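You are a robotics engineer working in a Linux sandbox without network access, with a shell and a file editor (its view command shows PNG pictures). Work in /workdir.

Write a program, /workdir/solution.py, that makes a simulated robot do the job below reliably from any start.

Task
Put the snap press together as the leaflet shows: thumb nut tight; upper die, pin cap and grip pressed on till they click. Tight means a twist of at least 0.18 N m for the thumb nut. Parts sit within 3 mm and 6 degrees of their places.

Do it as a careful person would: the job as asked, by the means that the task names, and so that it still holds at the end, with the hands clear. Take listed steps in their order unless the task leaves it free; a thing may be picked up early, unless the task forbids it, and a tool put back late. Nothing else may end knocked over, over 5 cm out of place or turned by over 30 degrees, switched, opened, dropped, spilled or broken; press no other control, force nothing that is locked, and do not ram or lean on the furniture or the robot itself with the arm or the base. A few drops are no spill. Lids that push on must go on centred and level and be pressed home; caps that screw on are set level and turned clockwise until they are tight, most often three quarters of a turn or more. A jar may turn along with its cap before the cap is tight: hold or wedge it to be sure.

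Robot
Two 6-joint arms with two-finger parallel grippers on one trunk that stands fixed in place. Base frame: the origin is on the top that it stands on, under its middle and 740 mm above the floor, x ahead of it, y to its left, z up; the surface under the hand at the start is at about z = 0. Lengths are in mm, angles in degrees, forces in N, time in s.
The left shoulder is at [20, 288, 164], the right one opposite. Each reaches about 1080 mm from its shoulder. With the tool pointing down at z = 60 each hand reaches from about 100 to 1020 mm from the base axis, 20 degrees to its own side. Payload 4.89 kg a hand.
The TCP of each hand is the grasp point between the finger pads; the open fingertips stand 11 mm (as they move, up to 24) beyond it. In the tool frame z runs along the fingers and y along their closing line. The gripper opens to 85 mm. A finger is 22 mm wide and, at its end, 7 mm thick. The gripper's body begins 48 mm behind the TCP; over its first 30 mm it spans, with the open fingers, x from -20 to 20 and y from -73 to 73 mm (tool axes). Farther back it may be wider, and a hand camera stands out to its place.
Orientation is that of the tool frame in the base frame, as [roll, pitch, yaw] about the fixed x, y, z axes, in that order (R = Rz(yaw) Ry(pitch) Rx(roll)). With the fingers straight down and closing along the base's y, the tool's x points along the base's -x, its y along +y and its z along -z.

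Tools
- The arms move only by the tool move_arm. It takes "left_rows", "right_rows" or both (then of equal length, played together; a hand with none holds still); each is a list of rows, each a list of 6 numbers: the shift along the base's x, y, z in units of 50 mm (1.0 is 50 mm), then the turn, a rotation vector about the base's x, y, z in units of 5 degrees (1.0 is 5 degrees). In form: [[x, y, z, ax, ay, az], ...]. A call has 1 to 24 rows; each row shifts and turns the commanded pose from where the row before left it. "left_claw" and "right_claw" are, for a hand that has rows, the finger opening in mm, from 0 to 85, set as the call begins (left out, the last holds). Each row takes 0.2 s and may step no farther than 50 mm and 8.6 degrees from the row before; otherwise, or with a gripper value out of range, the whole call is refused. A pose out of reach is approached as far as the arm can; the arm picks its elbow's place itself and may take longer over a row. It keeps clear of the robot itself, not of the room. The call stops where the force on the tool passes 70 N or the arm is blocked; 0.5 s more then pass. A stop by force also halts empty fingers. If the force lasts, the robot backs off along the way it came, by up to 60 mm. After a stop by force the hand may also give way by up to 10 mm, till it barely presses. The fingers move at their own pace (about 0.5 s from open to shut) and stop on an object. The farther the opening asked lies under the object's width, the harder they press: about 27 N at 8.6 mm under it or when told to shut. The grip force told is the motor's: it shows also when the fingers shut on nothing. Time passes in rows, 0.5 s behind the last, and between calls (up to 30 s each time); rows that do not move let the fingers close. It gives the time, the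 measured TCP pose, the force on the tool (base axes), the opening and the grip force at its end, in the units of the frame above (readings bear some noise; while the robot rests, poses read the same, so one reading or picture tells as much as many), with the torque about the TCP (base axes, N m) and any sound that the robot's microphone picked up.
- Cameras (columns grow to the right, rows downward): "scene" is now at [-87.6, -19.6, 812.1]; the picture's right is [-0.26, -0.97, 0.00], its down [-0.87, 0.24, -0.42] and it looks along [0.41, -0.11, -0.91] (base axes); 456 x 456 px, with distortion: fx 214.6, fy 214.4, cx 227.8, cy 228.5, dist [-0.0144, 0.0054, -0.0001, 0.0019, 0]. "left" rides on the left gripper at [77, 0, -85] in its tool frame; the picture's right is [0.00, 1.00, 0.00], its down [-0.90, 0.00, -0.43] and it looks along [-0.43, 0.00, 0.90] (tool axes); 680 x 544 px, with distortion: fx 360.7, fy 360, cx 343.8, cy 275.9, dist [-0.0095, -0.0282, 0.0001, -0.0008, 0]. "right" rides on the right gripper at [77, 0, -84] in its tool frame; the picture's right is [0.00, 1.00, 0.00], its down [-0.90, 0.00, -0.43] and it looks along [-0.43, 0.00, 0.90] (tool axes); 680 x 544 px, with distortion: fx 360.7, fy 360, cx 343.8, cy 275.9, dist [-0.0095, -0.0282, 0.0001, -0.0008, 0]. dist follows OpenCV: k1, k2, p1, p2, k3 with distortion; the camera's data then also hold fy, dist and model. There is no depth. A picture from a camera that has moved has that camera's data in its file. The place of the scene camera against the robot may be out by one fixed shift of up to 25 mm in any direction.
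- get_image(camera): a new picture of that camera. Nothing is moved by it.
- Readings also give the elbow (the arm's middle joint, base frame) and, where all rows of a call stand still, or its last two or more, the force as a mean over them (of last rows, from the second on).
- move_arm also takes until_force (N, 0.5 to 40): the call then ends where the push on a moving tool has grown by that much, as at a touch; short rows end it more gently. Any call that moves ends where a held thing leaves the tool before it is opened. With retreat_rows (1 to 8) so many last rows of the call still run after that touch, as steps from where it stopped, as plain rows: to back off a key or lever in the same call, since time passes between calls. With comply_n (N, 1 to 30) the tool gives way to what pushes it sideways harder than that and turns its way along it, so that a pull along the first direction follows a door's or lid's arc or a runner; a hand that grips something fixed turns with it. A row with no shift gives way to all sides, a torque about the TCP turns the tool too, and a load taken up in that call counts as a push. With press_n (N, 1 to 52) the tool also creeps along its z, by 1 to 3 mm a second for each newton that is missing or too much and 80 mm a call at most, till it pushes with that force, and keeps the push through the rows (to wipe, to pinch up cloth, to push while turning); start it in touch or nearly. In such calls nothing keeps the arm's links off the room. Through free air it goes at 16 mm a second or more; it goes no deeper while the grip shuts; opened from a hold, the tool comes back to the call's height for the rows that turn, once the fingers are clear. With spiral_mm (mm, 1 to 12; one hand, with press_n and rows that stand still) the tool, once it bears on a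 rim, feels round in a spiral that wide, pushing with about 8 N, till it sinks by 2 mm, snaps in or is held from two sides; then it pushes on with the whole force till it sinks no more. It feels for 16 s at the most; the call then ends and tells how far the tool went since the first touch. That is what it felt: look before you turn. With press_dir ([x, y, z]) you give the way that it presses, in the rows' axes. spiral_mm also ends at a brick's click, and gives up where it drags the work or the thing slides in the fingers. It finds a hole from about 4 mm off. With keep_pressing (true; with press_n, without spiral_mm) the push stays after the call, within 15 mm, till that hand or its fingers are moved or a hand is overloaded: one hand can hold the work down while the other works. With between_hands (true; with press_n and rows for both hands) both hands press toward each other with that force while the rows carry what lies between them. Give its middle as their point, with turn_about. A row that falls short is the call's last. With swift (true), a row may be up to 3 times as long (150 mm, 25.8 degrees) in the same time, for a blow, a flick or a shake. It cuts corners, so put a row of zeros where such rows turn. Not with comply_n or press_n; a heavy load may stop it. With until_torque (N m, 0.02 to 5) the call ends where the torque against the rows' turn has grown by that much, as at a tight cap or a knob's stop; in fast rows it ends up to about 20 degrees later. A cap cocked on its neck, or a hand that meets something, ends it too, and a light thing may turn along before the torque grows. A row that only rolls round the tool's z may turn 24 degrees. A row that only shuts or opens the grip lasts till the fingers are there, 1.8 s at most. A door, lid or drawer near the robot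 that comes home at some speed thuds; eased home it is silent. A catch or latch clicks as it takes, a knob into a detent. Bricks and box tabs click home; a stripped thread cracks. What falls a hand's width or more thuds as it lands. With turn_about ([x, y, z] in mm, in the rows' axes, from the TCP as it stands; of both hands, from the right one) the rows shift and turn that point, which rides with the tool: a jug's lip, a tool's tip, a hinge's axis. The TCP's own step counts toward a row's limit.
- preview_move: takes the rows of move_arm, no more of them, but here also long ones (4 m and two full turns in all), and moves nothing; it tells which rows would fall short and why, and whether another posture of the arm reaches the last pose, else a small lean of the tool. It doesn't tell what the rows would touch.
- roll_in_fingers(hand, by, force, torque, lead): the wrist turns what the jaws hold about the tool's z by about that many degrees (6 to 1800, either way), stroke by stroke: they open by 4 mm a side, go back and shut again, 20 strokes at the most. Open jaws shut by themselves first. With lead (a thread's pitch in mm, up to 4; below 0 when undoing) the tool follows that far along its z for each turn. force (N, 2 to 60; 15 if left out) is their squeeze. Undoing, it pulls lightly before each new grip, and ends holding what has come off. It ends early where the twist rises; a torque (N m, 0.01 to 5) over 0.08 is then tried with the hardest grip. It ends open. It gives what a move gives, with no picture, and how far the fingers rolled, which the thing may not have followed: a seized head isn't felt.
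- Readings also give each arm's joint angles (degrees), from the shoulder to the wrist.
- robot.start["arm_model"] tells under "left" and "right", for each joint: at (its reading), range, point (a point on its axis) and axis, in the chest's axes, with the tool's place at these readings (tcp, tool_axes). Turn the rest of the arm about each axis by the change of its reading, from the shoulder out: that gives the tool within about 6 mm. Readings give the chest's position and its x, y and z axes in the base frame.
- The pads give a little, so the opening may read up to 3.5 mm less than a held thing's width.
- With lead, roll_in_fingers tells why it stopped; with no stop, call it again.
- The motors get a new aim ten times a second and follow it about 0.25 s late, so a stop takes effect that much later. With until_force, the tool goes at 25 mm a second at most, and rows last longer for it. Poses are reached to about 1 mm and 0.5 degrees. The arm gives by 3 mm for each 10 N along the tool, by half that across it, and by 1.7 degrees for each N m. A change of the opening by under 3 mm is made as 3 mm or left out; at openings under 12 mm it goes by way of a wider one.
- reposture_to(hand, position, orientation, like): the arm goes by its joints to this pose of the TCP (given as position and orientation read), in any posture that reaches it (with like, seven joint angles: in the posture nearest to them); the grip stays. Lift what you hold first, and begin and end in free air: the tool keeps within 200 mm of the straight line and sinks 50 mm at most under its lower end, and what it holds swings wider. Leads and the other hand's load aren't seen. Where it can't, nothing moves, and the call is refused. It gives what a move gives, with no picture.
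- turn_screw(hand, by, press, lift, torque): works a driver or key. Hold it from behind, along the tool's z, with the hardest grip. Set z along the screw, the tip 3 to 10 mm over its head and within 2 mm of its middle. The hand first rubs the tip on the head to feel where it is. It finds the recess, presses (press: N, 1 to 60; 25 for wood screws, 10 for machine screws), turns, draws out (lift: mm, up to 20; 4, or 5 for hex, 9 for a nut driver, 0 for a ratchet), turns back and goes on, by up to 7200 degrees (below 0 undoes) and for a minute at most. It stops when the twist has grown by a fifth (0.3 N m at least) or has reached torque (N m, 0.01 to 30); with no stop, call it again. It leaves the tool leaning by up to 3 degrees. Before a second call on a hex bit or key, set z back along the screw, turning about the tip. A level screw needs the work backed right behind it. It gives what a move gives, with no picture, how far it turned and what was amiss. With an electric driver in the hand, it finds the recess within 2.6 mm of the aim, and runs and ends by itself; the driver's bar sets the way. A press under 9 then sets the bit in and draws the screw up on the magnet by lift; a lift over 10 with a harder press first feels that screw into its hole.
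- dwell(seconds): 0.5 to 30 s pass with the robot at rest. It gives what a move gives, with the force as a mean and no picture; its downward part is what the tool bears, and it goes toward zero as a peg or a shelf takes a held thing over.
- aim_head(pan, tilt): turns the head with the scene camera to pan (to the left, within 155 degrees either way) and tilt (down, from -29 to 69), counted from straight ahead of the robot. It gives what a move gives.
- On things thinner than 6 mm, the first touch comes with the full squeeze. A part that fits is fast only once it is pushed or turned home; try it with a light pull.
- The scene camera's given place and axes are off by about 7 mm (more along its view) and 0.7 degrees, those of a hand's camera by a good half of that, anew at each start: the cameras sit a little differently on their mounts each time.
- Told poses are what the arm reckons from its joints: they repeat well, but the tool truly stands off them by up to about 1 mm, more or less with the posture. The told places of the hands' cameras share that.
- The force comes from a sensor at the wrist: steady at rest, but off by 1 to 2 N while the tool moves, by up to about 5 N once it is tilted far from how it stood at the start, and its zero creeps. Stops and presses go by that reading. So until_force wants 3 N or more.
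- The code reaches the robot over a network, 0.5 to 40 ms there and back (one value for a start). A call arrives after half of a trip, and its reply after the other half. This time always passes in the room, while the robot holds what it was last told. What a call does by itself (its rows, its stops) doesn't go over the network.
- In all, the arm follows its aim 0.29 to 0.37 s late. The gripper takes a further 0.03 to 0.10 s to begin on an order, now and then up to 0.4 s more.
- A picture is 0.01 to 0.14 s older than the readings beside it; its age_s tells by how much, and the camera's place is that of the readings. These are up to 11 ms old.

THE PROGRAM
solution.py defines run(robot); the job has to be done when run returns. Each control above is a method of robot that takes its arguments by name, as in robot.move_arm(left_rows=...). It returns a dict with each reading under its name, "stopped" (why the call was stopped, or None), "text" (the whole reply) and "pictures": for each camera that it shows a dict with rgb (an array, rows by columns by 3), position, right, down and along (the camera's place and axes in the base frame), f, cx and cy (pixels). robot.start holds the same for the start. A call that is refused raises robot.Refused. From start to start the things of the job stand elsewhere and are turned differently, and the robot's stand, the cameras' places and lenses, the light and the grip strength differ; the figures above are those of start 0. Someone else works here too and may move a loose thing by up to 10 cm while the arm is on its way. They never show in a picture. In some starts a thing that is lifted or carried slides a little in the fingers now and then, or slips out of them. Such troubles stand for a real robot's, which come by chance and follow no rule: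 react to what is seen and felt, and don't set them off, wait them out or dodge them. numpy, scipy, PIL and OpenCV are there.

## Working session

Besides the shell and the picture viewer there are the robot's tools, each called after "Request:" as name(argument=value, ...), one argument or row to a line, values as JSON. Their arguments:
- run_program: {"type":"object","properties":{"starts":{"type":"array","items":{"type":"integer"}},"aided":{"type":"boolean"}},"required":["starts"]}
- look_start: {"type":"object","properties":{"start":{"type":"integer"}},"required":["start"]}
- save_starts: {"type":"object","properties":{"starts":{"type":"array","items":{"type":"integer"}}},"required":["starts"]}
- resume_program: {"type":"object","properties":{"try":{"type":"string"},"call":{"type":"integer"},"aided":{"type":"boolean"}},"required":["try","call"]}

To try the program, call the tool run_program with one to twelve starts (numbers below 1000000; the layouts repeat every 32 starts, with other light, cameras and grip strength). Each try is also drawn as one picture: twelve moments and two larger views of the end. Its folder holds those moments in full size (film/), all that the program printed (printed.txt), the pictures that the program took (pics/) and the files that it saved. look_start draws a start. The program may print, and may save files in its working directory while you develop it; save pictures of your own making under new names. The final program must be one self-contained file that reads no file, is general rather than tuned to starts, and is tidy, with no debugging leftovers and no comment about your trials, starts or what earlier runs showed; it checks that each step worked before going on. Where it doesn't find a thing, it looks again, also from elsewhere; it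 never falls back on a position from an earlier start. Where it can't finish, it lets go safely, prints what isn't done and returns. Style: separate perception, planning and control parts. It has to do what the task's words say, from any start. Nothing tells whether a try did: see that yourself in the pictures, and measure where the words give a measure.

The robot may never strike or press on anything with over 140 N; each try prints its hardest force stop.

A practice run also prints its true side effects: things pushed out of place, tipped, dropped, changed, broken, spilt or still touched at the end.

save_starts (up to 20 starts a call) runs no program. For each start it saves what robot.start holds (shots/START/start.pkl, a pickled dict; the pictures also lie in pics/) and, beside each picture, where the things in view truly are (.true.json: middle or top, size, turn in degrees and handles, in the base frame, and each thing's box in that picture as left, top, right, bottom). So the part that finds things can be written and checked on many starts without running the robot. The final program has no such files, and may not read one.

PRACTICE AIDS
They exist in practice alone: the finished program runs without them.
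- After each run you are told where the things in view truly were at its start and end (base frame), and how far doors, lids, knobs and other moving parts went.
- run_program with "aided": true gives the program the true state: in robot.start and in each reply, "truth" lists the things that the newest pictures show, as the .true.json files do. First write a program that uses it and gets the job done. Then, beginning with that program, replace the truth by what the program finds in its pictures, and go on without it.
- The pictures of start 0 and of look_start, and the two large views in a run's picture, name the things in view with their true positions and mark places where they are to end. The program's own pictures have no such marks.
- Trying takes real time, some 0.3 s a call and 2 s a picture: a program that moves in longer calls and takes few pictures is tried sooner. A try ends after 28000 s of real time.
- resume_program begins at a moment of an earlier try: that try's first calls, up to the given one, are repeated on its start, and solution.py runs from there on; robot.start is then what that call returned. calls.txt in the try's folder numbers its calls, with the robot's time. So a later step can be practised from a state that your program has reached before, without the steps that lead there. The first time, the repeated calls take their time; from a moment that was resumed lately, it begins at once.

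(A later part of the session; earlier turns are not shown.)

```bash
cd /workdir && cat src/f_workshop.py; cat dev/wrap.py; cat dev/lib.py
```

```text
# =============================================================================
# The job
# =============================================================================

FOUND, SURE = 0.42, 0.55
PRESS_SHARPNESS = 0.3
LEAFLET_ZONE = Box((455, 800), (-700, 400), (0, 290)).solid
UNSEEN = LEAFLET_ZONE + Box((120, 460), (-700, 700), (0, 110)).solid


class Workshop:
    """What is known of the bench, and the two hands that look at it and move over it."""

    def __init__(self, robot):
        readings = dict(robot.start)
        self.hands = {side: Hand(robot, side, readings) for side in SIDES}
        self.things = {}
        self.mounted = []
        self.misses = collections.Counter()
        self.ruled_out = collections.defaultdict(list)
        self.clutter = UNSEEN

    @property
    def known(self):
        for hand in self.hands.values():
            if hand.load:
                hand.load.pose = hand.pose @ hand.held
        return list(self.things.values())

    @property
    def press(self):
        return self.things["press"]

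    @property
    def boards(self):
        return [self.things[name] for name in ("small board", "lever board") if name in self.things]

    @property
    def loose(self):
        return [thing for thing in self.known if thing.name in PARTS and thing.name not in self.mounted]

    @property
    def bench_ends(self):
        return BENCH_ENDS.solids.moved(shift(0, self.press.pose[1, 3], 0)) if "press" in self.things else Solids()

    def on_press(self, pose):
        """A pose as told in the frame of the press."""
        return inverse(self.press.pose) @ pose

    def move_press(self, pose, but=None):
        """Notes a new pose of the press, and with it of all that is mounted on it."""
        move = pose @ inverse(self.press.pose)
        for name in {"press", "press board", *self.mounted} - {but}:
            self.things[name].pose = move @ self.things[name].pose

    def seat_of(self, name):
        return self.things[PARTS[name].host].pose @ PARTS[name].seat

    def next_part(self):
        return next((name for name in PARTS if name not in self.mounted), None)

    def other(self, hand):
        return next(other for other in self.hands.values() if other is not hand)

    def nearest_hand(self, point):
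        return self.hands["left" if point[1] > self.press.pose[1, 3] else "right"]

    def obstacles(self, *without):
        things = solids_of(thing for thing in self.known if thing not in without)
        return ROOM.solids + self.bench_ends + self.clutter + things

    def lasting_obstacles(self, hand, *without):
        """What is in a hand's way even when the other one has made room."""
        other = self.other(hand)
        return self.obstacles(*without) + arm_solids(other.side, self.parking(other), FULL_OPENING)

    def stopovers(self, thing):
        return stopovers(thing, self.press, self.boards, self.obstacles(thing))

    def space(self, hand, opening=None):
        other = self.other(hand)
        obstacles = self.obstacles(hand.load) + arm_solids(other.side, other.pose, other.opening)
        load = placed(hand.held, hand.load.model.balls) if hand.load else Shape.balls
        return Space(hand.side, obstacles, hand.opening if opening is None else opening, load=load)

    # --- Moving

    def way_out(self, hand):
        return self.space(hand).eased(hand.pose).way_out(hand.pose, hand.reaches)

    def withdraw(self, hand):
        """Takes a hand straight out into free air; where it meets something, it goes back and tries another way.

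        If it has no way out, the other hand leaves first, unless that one holds a part.
        """
        other, out = self.other(hand), self.way_out(hand)
        if out is None and not other.load and self.way_out(other) is not None:
            self.goes(other, self.parking(other))
            out = self.way_out(hand)
        start, back = hand.pose, hand.pose @ shift(0, 0, -30)
        if out is not None and np.allclose(out, start):
            return
        for goal in (out, shift(0, 0, 20) @ back, back, shift(0, 0, 30) @ start):
            if goal is not None and (goal is out or hand.reaches(goal)):
                hand.aim = hand.pose
                if not hand.feel(goal):
                    return
                hand.line(start, 5)
        raise Trouble(f"the {hand.side} hand is caught")

    def parking(self, hand):
        """The tool pose at which a hand is out of the other one's way."""
        return shift(500, self.press.pose[1, 3] + 430 * SIDES[hand.side], 400) @ leaning(180, 0)

    def crosses(self, hand, goal, opening):
        """Takes a hand through free air, its fingers no wider apart than need be; tells whether there was a way."""
        if opening < hand.opening - 1 and self.space(hand, opening).hand_gap(hand.pose) > AMPLE_GAP:
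            hand.rest(1, opening)
        if not any(map(hand.follow, self.space(hand).routes(hand.pose, goal))):
            return False
        if abs(opening - hand.opening) > 1 and not hand.load:
            hand.rest(1, opening)
        return True

    def goes(self, hand, goal, claw=None):
        """Takes a hand to a pose, or to the free air straight before it; tells whether there was a way."""
        other, opening = self.other(hand), hand.opening if claw is None else claw
        beside = Space(hand.side, arm_solids(other.side, other.pose, other.opening), opening)
        end, joints = self.space(hand, opening).way_out(goal), arm_joints(hand.side, goal, LIMP)
        if end is None or joints is None or beside.gap(joints) < 4:
            return False
        self.withdraw(hand)
        return self.crosses(hand, end, opening)

    def park(self, hand):
        """Takes a hand out of the way; if the other one bars it, that one goes first."""
        if not self.goes(hand, self.parking(hand)):
            self.goes(self.other(hand), self.parking(self.other(hand)))
            self.travel(hand, self.parking(hand), give_way=False)

    def travel(self, hand, goal, claw=None, give_way=True):
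        """Takes a hand to a pose, or to the free air straight before it; the other hand may have to give way."""
        if self.goes(hand, goal, claw):
            return
        if not give_way:
            raise Trouble(f"the {hand.side} arm finds no free way")
        self.park(self.other(hand))
        self.travel(hand, goal, claw, give_way=False)

    # --- Looking

    def look(self, hand):
        picture = hand.picture()
        grippers = [Thing(each.side, hand_model(round(each.opening), each is not hand), each.pose)
                    for each in self.hands.values()]
        return View(picture, hand.camera, grippers, Thing("pads", pad_model(hand.opening), hand.pose))

    def look_from(self, hand, choices, keep_off=Solids()):
        """A view from the first of these tool poses that the hand can get to, in a list."""
        space = Space(hand.side, self.space(hand).obstacles + keep_off, FULL_OPENING, load=BETWEEN_FINGERS)
        for pose in itertools.islice(filter(space.admits, choices), 4):
            if self.crosses(hand, pose, FULL_OPENING):
                return [self.look(hand)]
        return []

    def look_towards(self, hand, target, distance, heading, tilt):
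        """A view of a place from about this distance and direction, in a list."""
        self.withdraw(hand)
        changes = sorted(itertools.product((0, 40), (0, -15, 15, -30, 30), (0, -10, 10)), key=np.linalg.norm)
        return self.look_from(hand, (viewpoint(target, *np.add((distance, heading, tilt), change))
                                     for change in changes))

    def look_at(self, hand, thing, eyes=(), distances=(170, 230), tilts=(40, 25), keep_off=Solids()):
        """The view of a thing that adds most to those from these places, in a list."""
        self.withdraw(hand)
        other = self.other(hand)
        blockers = (solids_of(each for each in self.known if each.name != thing.name).grown(-1) + self.clutter
                    + arm_solids(other.side, other.pose, other.opening))
        return self.look_from(hand, viewpoints(hand.side, hand.pose, thing, blockers, eyes, distances, tilts), keep_off)

    def sweep(self, hand):
        """Views of the hand's half of the bench."""
        side = SIDES[hand.side]
        target = self.press.pose[:3, 3] + (0, 280 * side, 10)
        self.park(self.other(hand))
        return self.look_towards(hand, target, 330, 0, 30) + self.look_towards(hand, target, 330, 90 * side, 25)

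    def circle(self, hand):
        """Views of the press from three sides."""
        target = self.press.pose[:3, 3] + 100 * UP
        return [view for distance, heading, tilt in ((270, 20, 20), (250, 80, 50), (250, 140, 35))
                for view in self.look_towards(hand, target, distance, -heading * SIDES[hand.side], tilt)]

    def add(self, name, model, views, region, upright_only=False, merit=FOUND):
        """Searches views for a thing, and keeps it if it is found."""
        tried = self.homes(name) + [thing.pose for thing in self.known if thing.name == name]
        results = search(Thing(name, model, SAME), views, self.known, region, upright_only, tried)
        if results and results[0][0] > merit:
            self.things[name] = results[0][1]
        return name in self.things

    def find_press(self):
        views = []
        for ahead, aside, tilt in ((330, 240, 0), (300, 170, 15), (380, 280, 0)):
            for side, hand in self.hands.items():
                views += self.look_towards(hand, (ahead, aside * SIDES[side], 0), 440, 0, tilt)
            if self.add("press", PRESS, views, ((200, 480), (-300, 300), (PRESS.centre[2],) * 2), True):
                self.things["press board"] = Thing("press board", PRESS_BOARD, self.press.pose)
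                return views
        raise Trouble("the press is not to be seen")

    def survey(self):
        """Finds the press, learns how the cameras sit, and takes stock of the bench."""
        self.things, self.clutter = {}, UNSEEN
        for hand in self.hands.values():
            hand.aim = hand.pose
            hand.line(shift(0, 0, 350 - hand.pose[2, 3]) @ hand.pose, 40)
        views, close = self.find_press(), []
        for hand in self.hands.values():
            views += self.sweep(hand)
            close += self.circle(hand)
        if not calibrate(self.press, close, self.known):
            raise Trouble("the pictures of the press don't agree")
        self.things["press board"].pose = self.press.pose
        for view in views:
            view.refresh()
        self.take_stock(views + close)

    def look_round(self):
        """Looks anew at the press and the bench."""
        views, close = [], []
        for hand in self.hands.values():
            views += self.sweep(hand)
            close += self.circle(hand)
        self.track_press(close, self.hands["right"])
        self.take_stock(views + close)

    def take_stock(self, views):
        """Finds the leaflet, the boards, the loose parts and what else is in the way."""
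        middle = self.press.pose[1, 3]
        at_home = [name for name in NESTED
                   if name not in self.mounted and (name not in self.things or self.is_at_home(self.things[name]))]
        for name, model, ahead in (("leaflet", LEAFLET, (450, 650)), ("small board", SMALL_BOARD, (220, 460)),
                                   ("lever board", LEVER_BOARD, (220, 460))):
            self.add(name, model, views, (ahead, (middle - 420, middle + 420), (model.centre[2],) * 2), True, 0.48)
        self.things.update({name: Thing(name, MODELS[name], home) for name in at_home for home in self.homes(name)})
        for name in sorted(PARTS, key=lambda name: (MODELS[name].colour == "wire", -MODELS[name].radius)):
            if name not in self.mounted and not (name in at_home and name in self.things):
                self.add(name, MODELS[name], views, ((150, 490), (middle - 500, middle + 450), (8, 44)))
        self.clutter = heaps(views, self.known)
        if "leaflet" not in self.things:
            self.clutter += LEAFLET_ZONE

    def track_press(self, views, hand):
        """Corrects the pose of the press as the arm of the first view reckons; if it is gone, this hand seeks it."""
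        press = self.press.at(shift(*self.press.pose[:2, 3], 0) @ turn(0, 0, rotation_vector(self.press.pose)[2]))
        seen = sightings(press, views, self.known)
        if len(edge_grades(seen)) < 20:
            return
        fit(seen, [(press, (3, 3, 0.7, 0.1, 0.1, 1.5))] + [(view, BETWEEN_ARMS) for view in views[1:]],
            (10, 6, 4, 3, 2))
        if sharpness(seen) > PRESS_SHARPNESS:
            self.move_press(press.pose)
            return
        x, y, z = press.centre
        views = [view for heading in (0, -60 * SIDES[hand.side])
                 for view in self.look_towards(hand, (x, y, z), 400, heading, 25)]
        others = [thing for thing in self.known if thing.name not in ("press board", *self.mounted)]
        for merit, found in search(press, views, others, ((x - 130, x + 130), (y - 130, y + 130), (z, z)), True)[:1]:
            if merit > FOUND:
                self.move_press(found.pose)
        raise Trouble("the press has been moved")

    def check_press(self):
        """Has a free hand make sure, from well away, that the press is where it is thought to be."""
        for hand in self.hands.values():
            if not hand.load and (views := self.look_at(hand, self.press, distances=(300, 360), tilts=(35, 20))):
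                self.track_press(views, hand)
                return

    def guesses(self, name, views):
        """Yields places to look for a part at: where it was, round about in these views, then anywhere."""
        thing, middle = Thing(name, MODELS[name], SAME), self.press.pose[1, 3]
        if name in self.things:
            thing = self.things.pop(name)
            thing.pose = landed(thing, self.obstacles())
            yield thing
            x, y, _ = thing.centre
            around = (x - 130, x + 130), (y - 130, y + 130), (8, 44)
            yield from candidates(search(thing, views, self.known, around, ruled_out=self.ruled_out[name]), 1)
        first = self.nearest_hand(thing.centre)
        views = []
        for hand in (first, self.other(first)):
            views += self.sweep(hand) + self.circle(hand)
            everywhere = (0, 720), (middle - 640, middle + 640), (8, 44)
            certain = [other for other in self.known if other not in self.loose or self.is_at_home(other)]
            results = search(thing, views, certain, everywhere, tried=self.homes(name), ruled_out=self.ruled_out[name])
            yield from candidates(results, 3)

    def homes(self, name):
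        """The pose of a part on its board, in a list, if it has a place there."""
        board, home = HOMES.get(name, (None, None))
        return [self.things[board].pose @ home] if board in self.things else []

    def is_at_home(self, thing):
< truncated lines 308-406 >
...opening']} g{r[d+'_grip_force']}" for d in('left','right') if d+'_rows' in a or a.get('hand')==d)
                log(f'   [{k}] {o} {msg} stop={(r["stopped"] or '').replace('the force on the tool changed by as much as was asked; the commanded pose now lies on the row','ASKED').replace("'s line, as far along as the tool got",'')} {extra or ""}')
                if s.verbose==2: log(r['text'])
                elif 'spiral_mm' in a: log('   ',[l for l in r['text'].splitlines() if ':' not in l[:22] or 'spiral' in l or 'felt' in l])
            return r
        return call
PX=None; TILES=[]; SHOTS=[]
LOG=[]
def log(*a): LOG.append(f'#{PX.n} t{PX.t:.0f} '+' '.join(map(str,a)))
def tile(v,things,others=None,size=300,pad=14,label='',focus=None):
    others=others or Solids(); P=[]
    for t in things: P.append(v.outline(t,Solids.union([others]+[o.solids for o in things if o is not t]))[1])
    uv=np.vstack(P); f=v.project(carry(focus.pose,np.vstack(focus.model.hulls))) if focus else uv
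    if not len(f): return np.zeros((size,size,3),np.uint8)
    c=(f.min(0)+f.max(0))/2; S=size/((f.max(0)-f.min(0)).max()+2*pad)
    M=np.array([[S,0,size/2-S*c[0]],[0,S,size/2-S*c[1]]])
    im=cv2.warpAffine((255*np.clip(v.image,0,1)**.75).astype(np.uint8),M,(size,size),flags=cv2.INTER_CUBIC)
    for q in uv:
        x,y=np.round(M[:,:2]@q+M[:,2]).astype(int)
        if 0<x<size and 0<y<size: im[y-1:y+1,x-1:x+1]=(255,0,255)
    cv2.putText(im,label,(3,14),0,.45,(0,255,255)); return im
def flush_tiles():
    for k in range(0,len(TILES),24):
        ims=TILES[k:k+24]
        while len(ims)%6: ims.append(np.zeros_like(ims[0]))
        Image.fromarray(np.vstack([np.hstack(ims[i:i+6]) for i in range(0,len(ims),6)])).save(f'tiles{k//24}.jpg',quality=88)
    pickle.dump(SHOTS,open('shots.pkl','wb'))
TN={'press':'press frame','small board':'small parts board','leaflet':'press leaflet'}
def against(t):
    q=PX.truth.get(TN.get(t.name,t.name))
    s=f'{t.name} c{t.centre} ax{t.pose[:3,2]}'
    return s+(f' err{t.centre-q["centre"]} tilt {q["tilt"]}' if q else '')
def state_of(job):
    s=job.shop
    return dict(things={n:t.pose for n,t in s.things.items()},clutter=s.clutter.rows.astype(np.float32),job={k:v for k,v in vars(job).items() if k not in('shop','shunned')},shunned=job.shunned.rows,
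      shop={k:v for k,v in vars(s).items() if k not in('things','clutter','hands','ruled_out')},
      hands={d:dict(cam=h.camera.pose,cast=h.camera.cast,aim=h.aim,held=h.held,handle=h.load and PARTS[h.load.name].handles.index(h.handle),load=h.load and h.load.name) for d,h in s.hands.items()},n=PX.n)
ALL=lambda:{**MODELS,'press':PRESS,'press board':PRESS_BOARD,'small board':SMALL_BOARD,'lever board':LEVER_BOARD,'leaflet':LEAFLET}
def restore(job,st):
    s=job.shop; s.things={n:Thing(n,ALL()[n],p) for n,p in st['things'].items()}; s.clutter=Solids(st['clutter']); vars(job).update(st['job']); vars(s).update(st['shop'])
    for d,h in s.hands.items():
        q=st['hands'][d]; h.camera.pose=q['cam']; h.camera.cast=q['cast']; h.aim=q['aim']; h.held=q['held']; h.load=s.things.get(q['load'])
        if h.load: h.handle=PARTS[h.load.name].handles[q.get('handle') or 0]
    s.mounted=[n for n in s.mounted if n in PARTS]; job.shunned=Solids(st.get('shunned',()))
    PX.n=CALL or st['n']
def mark(label=''):
    pickle.dump(state_of(JOB),open(f'state{PX.n}.pkl','wb')); log('== state',label)
def patch(cls,name,after=None,before=None):
    f=getattr(cls,name)
    def g(self,*a,**k):
        if before: before(self,*a,**k)
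        t0=time.process_time(); r=f(self,*a,**k)
        if after: after(self,r,time.process_time()-t0,*a,**k)
        return r
    setattr(cls,name,g)
def _pic(h,r,dt): h._pic=r
patch(Hand,'picture',_pic)
def _look(s,v,dt,h):
    v.n=PX.n; v.side=h.side
    SHOTS.append(dict(n=PX.n,side=h.side,picture={k:x for k,x in h._pic.items() if k!='rgb'},hands={d:(q.pose,q.opening) for d,q in s.hands.items()},cam=h.camera.pose,cast=h.camera.cast,
        things={t.name:t.pose for t in s.known},truth=PX.last.get('truth'),load={d:q.load and q.load.name for d,q in s.hands.items()}))
patch(Workshop,'look',_look)
def show(views,things,label,focus=None,pad=14):
    for v in views: TILES.append(tile(v,things,solids_of(t for t in JOB.shop.known if t not in things),label=f'{v.n}{v.side[0]} {label}',focus=focus or things[0],pad=pad))
_search=search
def search(thing,views,*a,**k):
    t0=time.process_time(); R=_search(thing,views,*a,**k)
    if R: log(f'  search {R[0][0]:.2f} {against(R[0][1])} {time.process_time()-t0:.0f}s')
    else: log('  search nothing',thing.name)
    return R
_plan=plan_move
def plan_move(thing,fr,place,spots,ob):
    t0=time.process_time(); r=_plan(thing,fr,place,spots,ob)
    if r is None: log(f'  plan none {time.process_time()-t0:.0f}s')
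    else:
        side,h,g,goal=r; tip=carry(inverse(h.frame)@g,(0,0,24))
        log(f'  plan {side} w{h.width} to {"seat" if goal is place else goal.host.name+str(goal.pose[:3,3])} tip r{np.hypot(*tip[:2]):.1f} h{tip[2]:.1f} pick {dsc(thing.pose@g)} fringe {len(fr.rows)} {fr.clearance(placed(thing.pose@g,pad_balls(h.width+PICK_PLAY)),30):.0f} {time.process_time()-t0:.0f}s')
    return r
_cal=calibrate
def calibrate(press,views,known):
    m=_cal(press,views,known); log(f'  calib {m} {min(sharpness([q]) for q in sightings(press,views,known)):.2f}',against(press),*[six(c.pose) for c in dict.fromkeys(v.camera for v in views)]); return m
_fu=follow_up
def follow_up(thing,views,known):
    c=thing.centre; r=_fu(thing,views,known); m=sharpness(sightings(thing,views[-1:],known)); log(f'  follow {m:.2f} d{thing.centre-c}',against(thing)); show(views[-1:],[thing],f'follow {m:.2f}'); return r
def retry(f,*a):
    for k in range(3):
        try: return f(*a)
        except Trouble as e: log('TROUBLE',e)
    raise Trouble('gave up')
def _loc(s,views,dt,name): show(views,[s.things[name]],name)
patch(Workshop,'locate',_loc)
def _tp(s,r,dt,views,hand): log('  press',[round(float(sharpness(sightings(s.press,[v],s.known))),2) for v in views],six(s.press.pose),(PX.truth.get('press frame') or {}).get('centre'))
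patch(Workshop,'track_press',_tp)
def _g0(s,h,pl,views,otw): s._held=h.held
def _g(s,m,dt,h,pl,views,otw):
    host=pl.host
    m=sharpness(sightings(h.load,views,s.shop.known))
    d=h.held@shift(*h.load.model.centre); e=s._held@shift(*h.load.model.centre); del s._held
    log(f'  gauge {m:.2f} {dsc(h.pose)} views {len(views)} d{d[:3,3]-e[:3,3]} r{rotation_vector(d@inverse(e))} slack',*[six(v.pose)[:3] for v in views],against(h.load),'| host',six(inverse(s.shop.press.pose)@host.pose)[:3])
    show(views,list(dict.fromkeys([h.load,host,s.shop.press])),f'{h.load.name} {m:.2f}',pad=40)
patch(Assembly,'gauge',_g,_g0)
patch(Assembly,'pick',lambda s,r,dt,h,t,*a:(log(f'  picked {t.name} opening {h.opening} cpu {dt:.0f}s'),mark('picked '+t.name)))
patch(Assembly,'slide',lambda s,r,dt,h,pl,*a,**k:log(f'  slide left {r:.2f} F{h.force} off',np.r_[(h.pose@h.held-pl.pose)[:3,3],rotation_vector(h.pose@h.held@inverse(pl.pose))]))
_inspect=Assembly.inspect
def _in(s,name,pose):
    views=[]; old=Workshop.look
    def look(w,h): views.append(old(w,h)); return views[-1]
    Workshop.look=look
    try: _inspect(s,name,pose)
    finally:
        Workshop.look=old; t=s.shop.things[name]; m=[round(float(sharpness(sightings(t,[v],s.shop.known))),2) for v in views]
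        log(f'  inspect {m} off {t.centre-t.at(pose).centre}',against(t)); show(views,[t],f'insp',pad=25)
Assembly.inspect=_in
def attempt(action,*a):
    try: action(*a)
    except Trouble as e:
        log('TROUBLE',*[x for x in a[:1] if isinstance(x,str)],':',e,'@',[x.name for x in traceback.extract_tb(e.__traceback__) if x.name not in('g','attempt')],*[f'{d[0]}:{h.pose[:3,3]} {dsc(h.pose)} o{h.opening} F{h.force}' for d,h in JOB.shop.hands.items()]); mark('trouble'); FAILS.append(e)
        if len(FAILS)>=MAXFAIL: raise
        return False
    except Exception as e: log('BUG',*a[:1],traceback.format_exc()[-900:]); mark('bug'); raise
    if action.__name__=='step':
        log('DONE',a[0]); mark(a[0]+' done')
        if a[0]==LAST: raise Trouble('enough')
    return True
FAILS=[]; MAXFAIL=14; LAST=None
def _st(s,r,dt,h,poses,tw):
    if r[0]<999 or tw>.3:
        h.robot.get_image(camera=h.side); q=PX.truth.get('thumb nut') or {}; log(f'  stroke {tw} reached {r[0]} aside {r[1]} nut',q.get('yaw'),q.get('centre'))
patch(Assembly,'stroke',_st)
_slid=follow_slip
def follow_slip(thing,pinch,seen):
    t0=time.process_time(); p=thing.pose; _slid(thing,pinch,seen); dt=time.process_time()-t0
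    log(f'  slid search {dt:.0f}s',six(inverse(pinch)@thing.pose@inverse(p)@pinch),'early' if seen[0][2] is not seen[-1][2] else '',[len(edge_grades([q])) for q in seen],f'{sharpness(seen):.2f}')
_wo=Workshop.way_out
def _way_out(s,h):
    r=_wo(s,h)
    if r is None: log('  NO WAY OUT',h.side,h.pose[:3,3],dsc(h.pose),f'gap {s.space(h).hand_gap(h.pose):.1f}')
    return r
Workshop.way_out=_way_out
def verdict():
    P=PX.truth.get('press frame')
    if not P: return
    want={'edge guide':(-5,5,41),'thumb nut':(-70,5,42.3),'lower die':(0,-35,43.7),'guide bushing':(0,-35,120.6),'return spring':(0,-35,147),'ram':(0,-35,125),'upper die':(0,-35,78),'press lever':(0,-39.5,192),'pivot pin':(-2,30.5,180),'pin cap':(23,30.5,180),'lever grip':(0,-114,199)}
    F=shift(*P['centre'][:2],0)@turn(0,0,P['yaw']+90)
    log('VERDICT press',P['centre'],P['yaw'],{n[-5:]:round(float(np.linalg.norm(carry(F,w)-PX.truth[n]['centre'])),1) for n,w in want.items() if n in PX.truth})
def run(robot):
    global PX,JOB
    PX=Proxy(robot); JOB=Assembly(Workshop(PX))
    if STATE: restore(JOB,pickle.loads(zlib.decompress(base64.b64decode(STATE))))
    try: script(JOB,JOB.shop)
    except Exception as e: log(traceback.format_exc()[-900:]); print(repr(e))
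    finally: log('end'); flush_tiles(); open('log.txt','w').write('\n'.join(LOG)+'\n')
import glob,sys,time,pickle,re,os
sys.path.insert(0,'/workdir/dev')
_src=''.join(open(f).read() for f in sorted(glob.glob('/workdir/src/[a-z]_*.py')))
open('/tmp/all.py','w').write(_src)
exec(compile(_src,'/tmp/all.py','exec'))
from data import *
from PIL import Image
np.set_printoptions(precision=2,suppress=True,linewidth=160)
ALL={**MODELS,'press':PRESS,'press board':PRESS_BOARD,'small board':SMALL_BOARD,'lever board':LEVER_BOARD,'leaflet':LEAFLET}
def mkviews(d):
    cams={'left':Camera(),'right':Camera()}; V={}
    for n,e in d.items():
        v=View(e['picture'],cams[e['side']],[Thing('hand',hand_model(round(e['opening']),False),e['pose'])],Thing('pads',pad_model(e['opening']),e['pose'])); v.tool=e['pose']; v.name=n; v.opening=e['opening']; V[n]=v
    return cams,V
def rundir(k): return glob.glob(f'/workdir/runs/{k}*')[0]
class Run:
    """shots of a dev run: view(n) and things(n)"""
    def __init__(s,k):
        s.dir=rundir(k); s.shots={e['n']:e for e in pickle.load(open(s.dir+'/shots.pkl','rb'))}
        s.cams={}
        for e in s.shots.values():
            c=s.cams.setdefault(e['side'],Camera()); c.pose=e['cam']; c.cast=e['cast']
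        import json
        s.files={}; fs=sorted(glob.glob(s.dir+'/pics/*.png'),key=lambda f:int(os.path.basename(f).split('_')[0]))
        pos={f:np.array(json.load(open(f[:-4]+'.json'))['position']) for f in fs}; last=-1
        for n,e in sorted(s.shots.items()):
            for k in range(last+1,len(fs)):
                if e['side'] in os.path.basename(fs[k]) and np.abs(pos[fs[k]]-e['picture']['position']).max()<.06 and not os.path.basename(fs[k]).startswith('000'): s.files[n]=fs[k]; last=k; break
    def view(s,n):
        e=s.shots[n]; pic=dict(e['picture'],rgb=np.array(Image.open(s.files[n]).convert('RGB')))
        p,o=e['hands'][e['side']]
        v=View(pic,s.cams[e['side']],[Thing(d,hand_model(round(q[1]),d!=e['side']),q[0]) for d,q in e['hands'].items()],Thing('pads',pad_model(o),p)); v.n=n; v.side=e['side']; v.tool=p; return v
    def things(s,n): return {k:Thing(k,ALL[k],p) for k,p in s.shots[n]['things'].items()}
    def truth(s,n): return {t['name']:t for t in s.shots[n]['truth'] or []}
def six(p): return np.r_[p[:3,3],rotation_vector(p)]
def tile(v,things,others=None,size=300,pad=10,label='',focus=None):
    others=others or Solids(); P=[]
    for t in things: P.append(v.outline(t,Solids.union([others]+[o.solids for o in things if o is not t]))[1])
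    uv=np.vstack(P); f=v.project(carry(focus.pose,np.vstack(focus.model.hulls))) if focus else uv
    if not len(f): return np.zeros((size,size,3),np.uint8)
    c=(f.min(0)+f.max(0))/2; S=size/((f.max(0)-f.min(0)).max()+2*pad)
    M=np.array([[S,0,size/2-S*c[0]],[0,S,size/2-S*c[1]]])
    im=cv2.warpAffine((255*np.clip(v.image,0,1)**.75).astype(np.uint8),M,(size,size),flags=cv2.INTER_CUBIC)
    for q in uv:
        x,y=np.round(M[:,:2]@q+M[:,2]).astype(int)
        if 0<x<size and 0<y<size: im[y-1:y+1,x-1:x+1]=(255,0,255)
    cv2.putText(im,label,(3,14),0,.45,(0,255,255)); return im
def sheet(ims,out,cols):
    ims=list(ims)
    while len(ims)%cols: ims.append(np.zeros_like(ims[0]))
    Image.fromarray(np.vstack([np.hstack(ims[i:i+cols]) for i in range(0,len(ims),cols)])).save(out)
def dsc(P): return f'h{math.degrees(math.atan2(P[1,2],P[0,2])):.0f} t{angle_between(P[:3,2],-UP):.0f} cam{"up" if P[2,0]>=0 else "dn"}'
class FakeHand:
    def __init__(s,side,pose,opening): s.side,s.pose,s.opening,s.load,s.held=side,pose,opening,None,SAME
    def carrying(s,p): return p@inverse(s.held)
def shop_of(path,openings=(85,85)):
    st=pickle.load(open(path,'rb')); s=Workshop.__new__(Workshop)
    s.things={n:Thing(n,ALL[n],p) for n,p in st['things'].items()}; s.clutter=Solids(st['clutter']); vars(s).update(st['shop']); s.ruled_out=collections.defaultdict(list)
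    s.hands={}
    for (d,q),o in zip(st['hands'].items(),openings):
        h=s.hands[d]=FakeHand(d,q['aim'],o); h.held=q['held']; h.load=s.things.get(q['load'])
        if h.load: h.handle=PARTS[h.load.name].handles[q.get('handle') or 0]; h.opening=h.handle.width
    s.mounted=[n for n in s.mounted if n in PARTS]
    j=Assembly(s); vars(j).update(st['job']); return j,s
def tune(build,params,name,pose,V,known,free=(2,2,0,0,0,0),steps=(.6,.3,.15),rounds=2):
    """coordinate search of model dims on mean fit residual"""
    def score(p):
        t=Thing(name,build(*p),pose)
        for v in V: v.pose=SAME; v.refresh()
        seen=sightings(t,V,known); fit(seen,[(t,free)]+[(v,(.3,.3,.3,.05,.05,.05)) for v in V],(3,2,2))
        tot=n=0
        for v,_,o in seen:
            _,px,nr=v.outline(t,o)
            if len(px)>3:
                off,q=v.match(t,px,nr,2.5); tot+=(q*np.exp(-(off/.7)**2)).sum(); n+=len(px)
        return tot/n,t
    p=list(params); best,t=score(p)
    for st in steps:
        for k in list(range(len(p)))*rounds:
            for sg in(1,-1):
                q=list(p); q[k]+=sg*st; s,u=score(q)
                if s>best: best,p,t=s,q,u; break
    print(name,np.round(p,2),round(best,3),six(t.pose)); return t
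```

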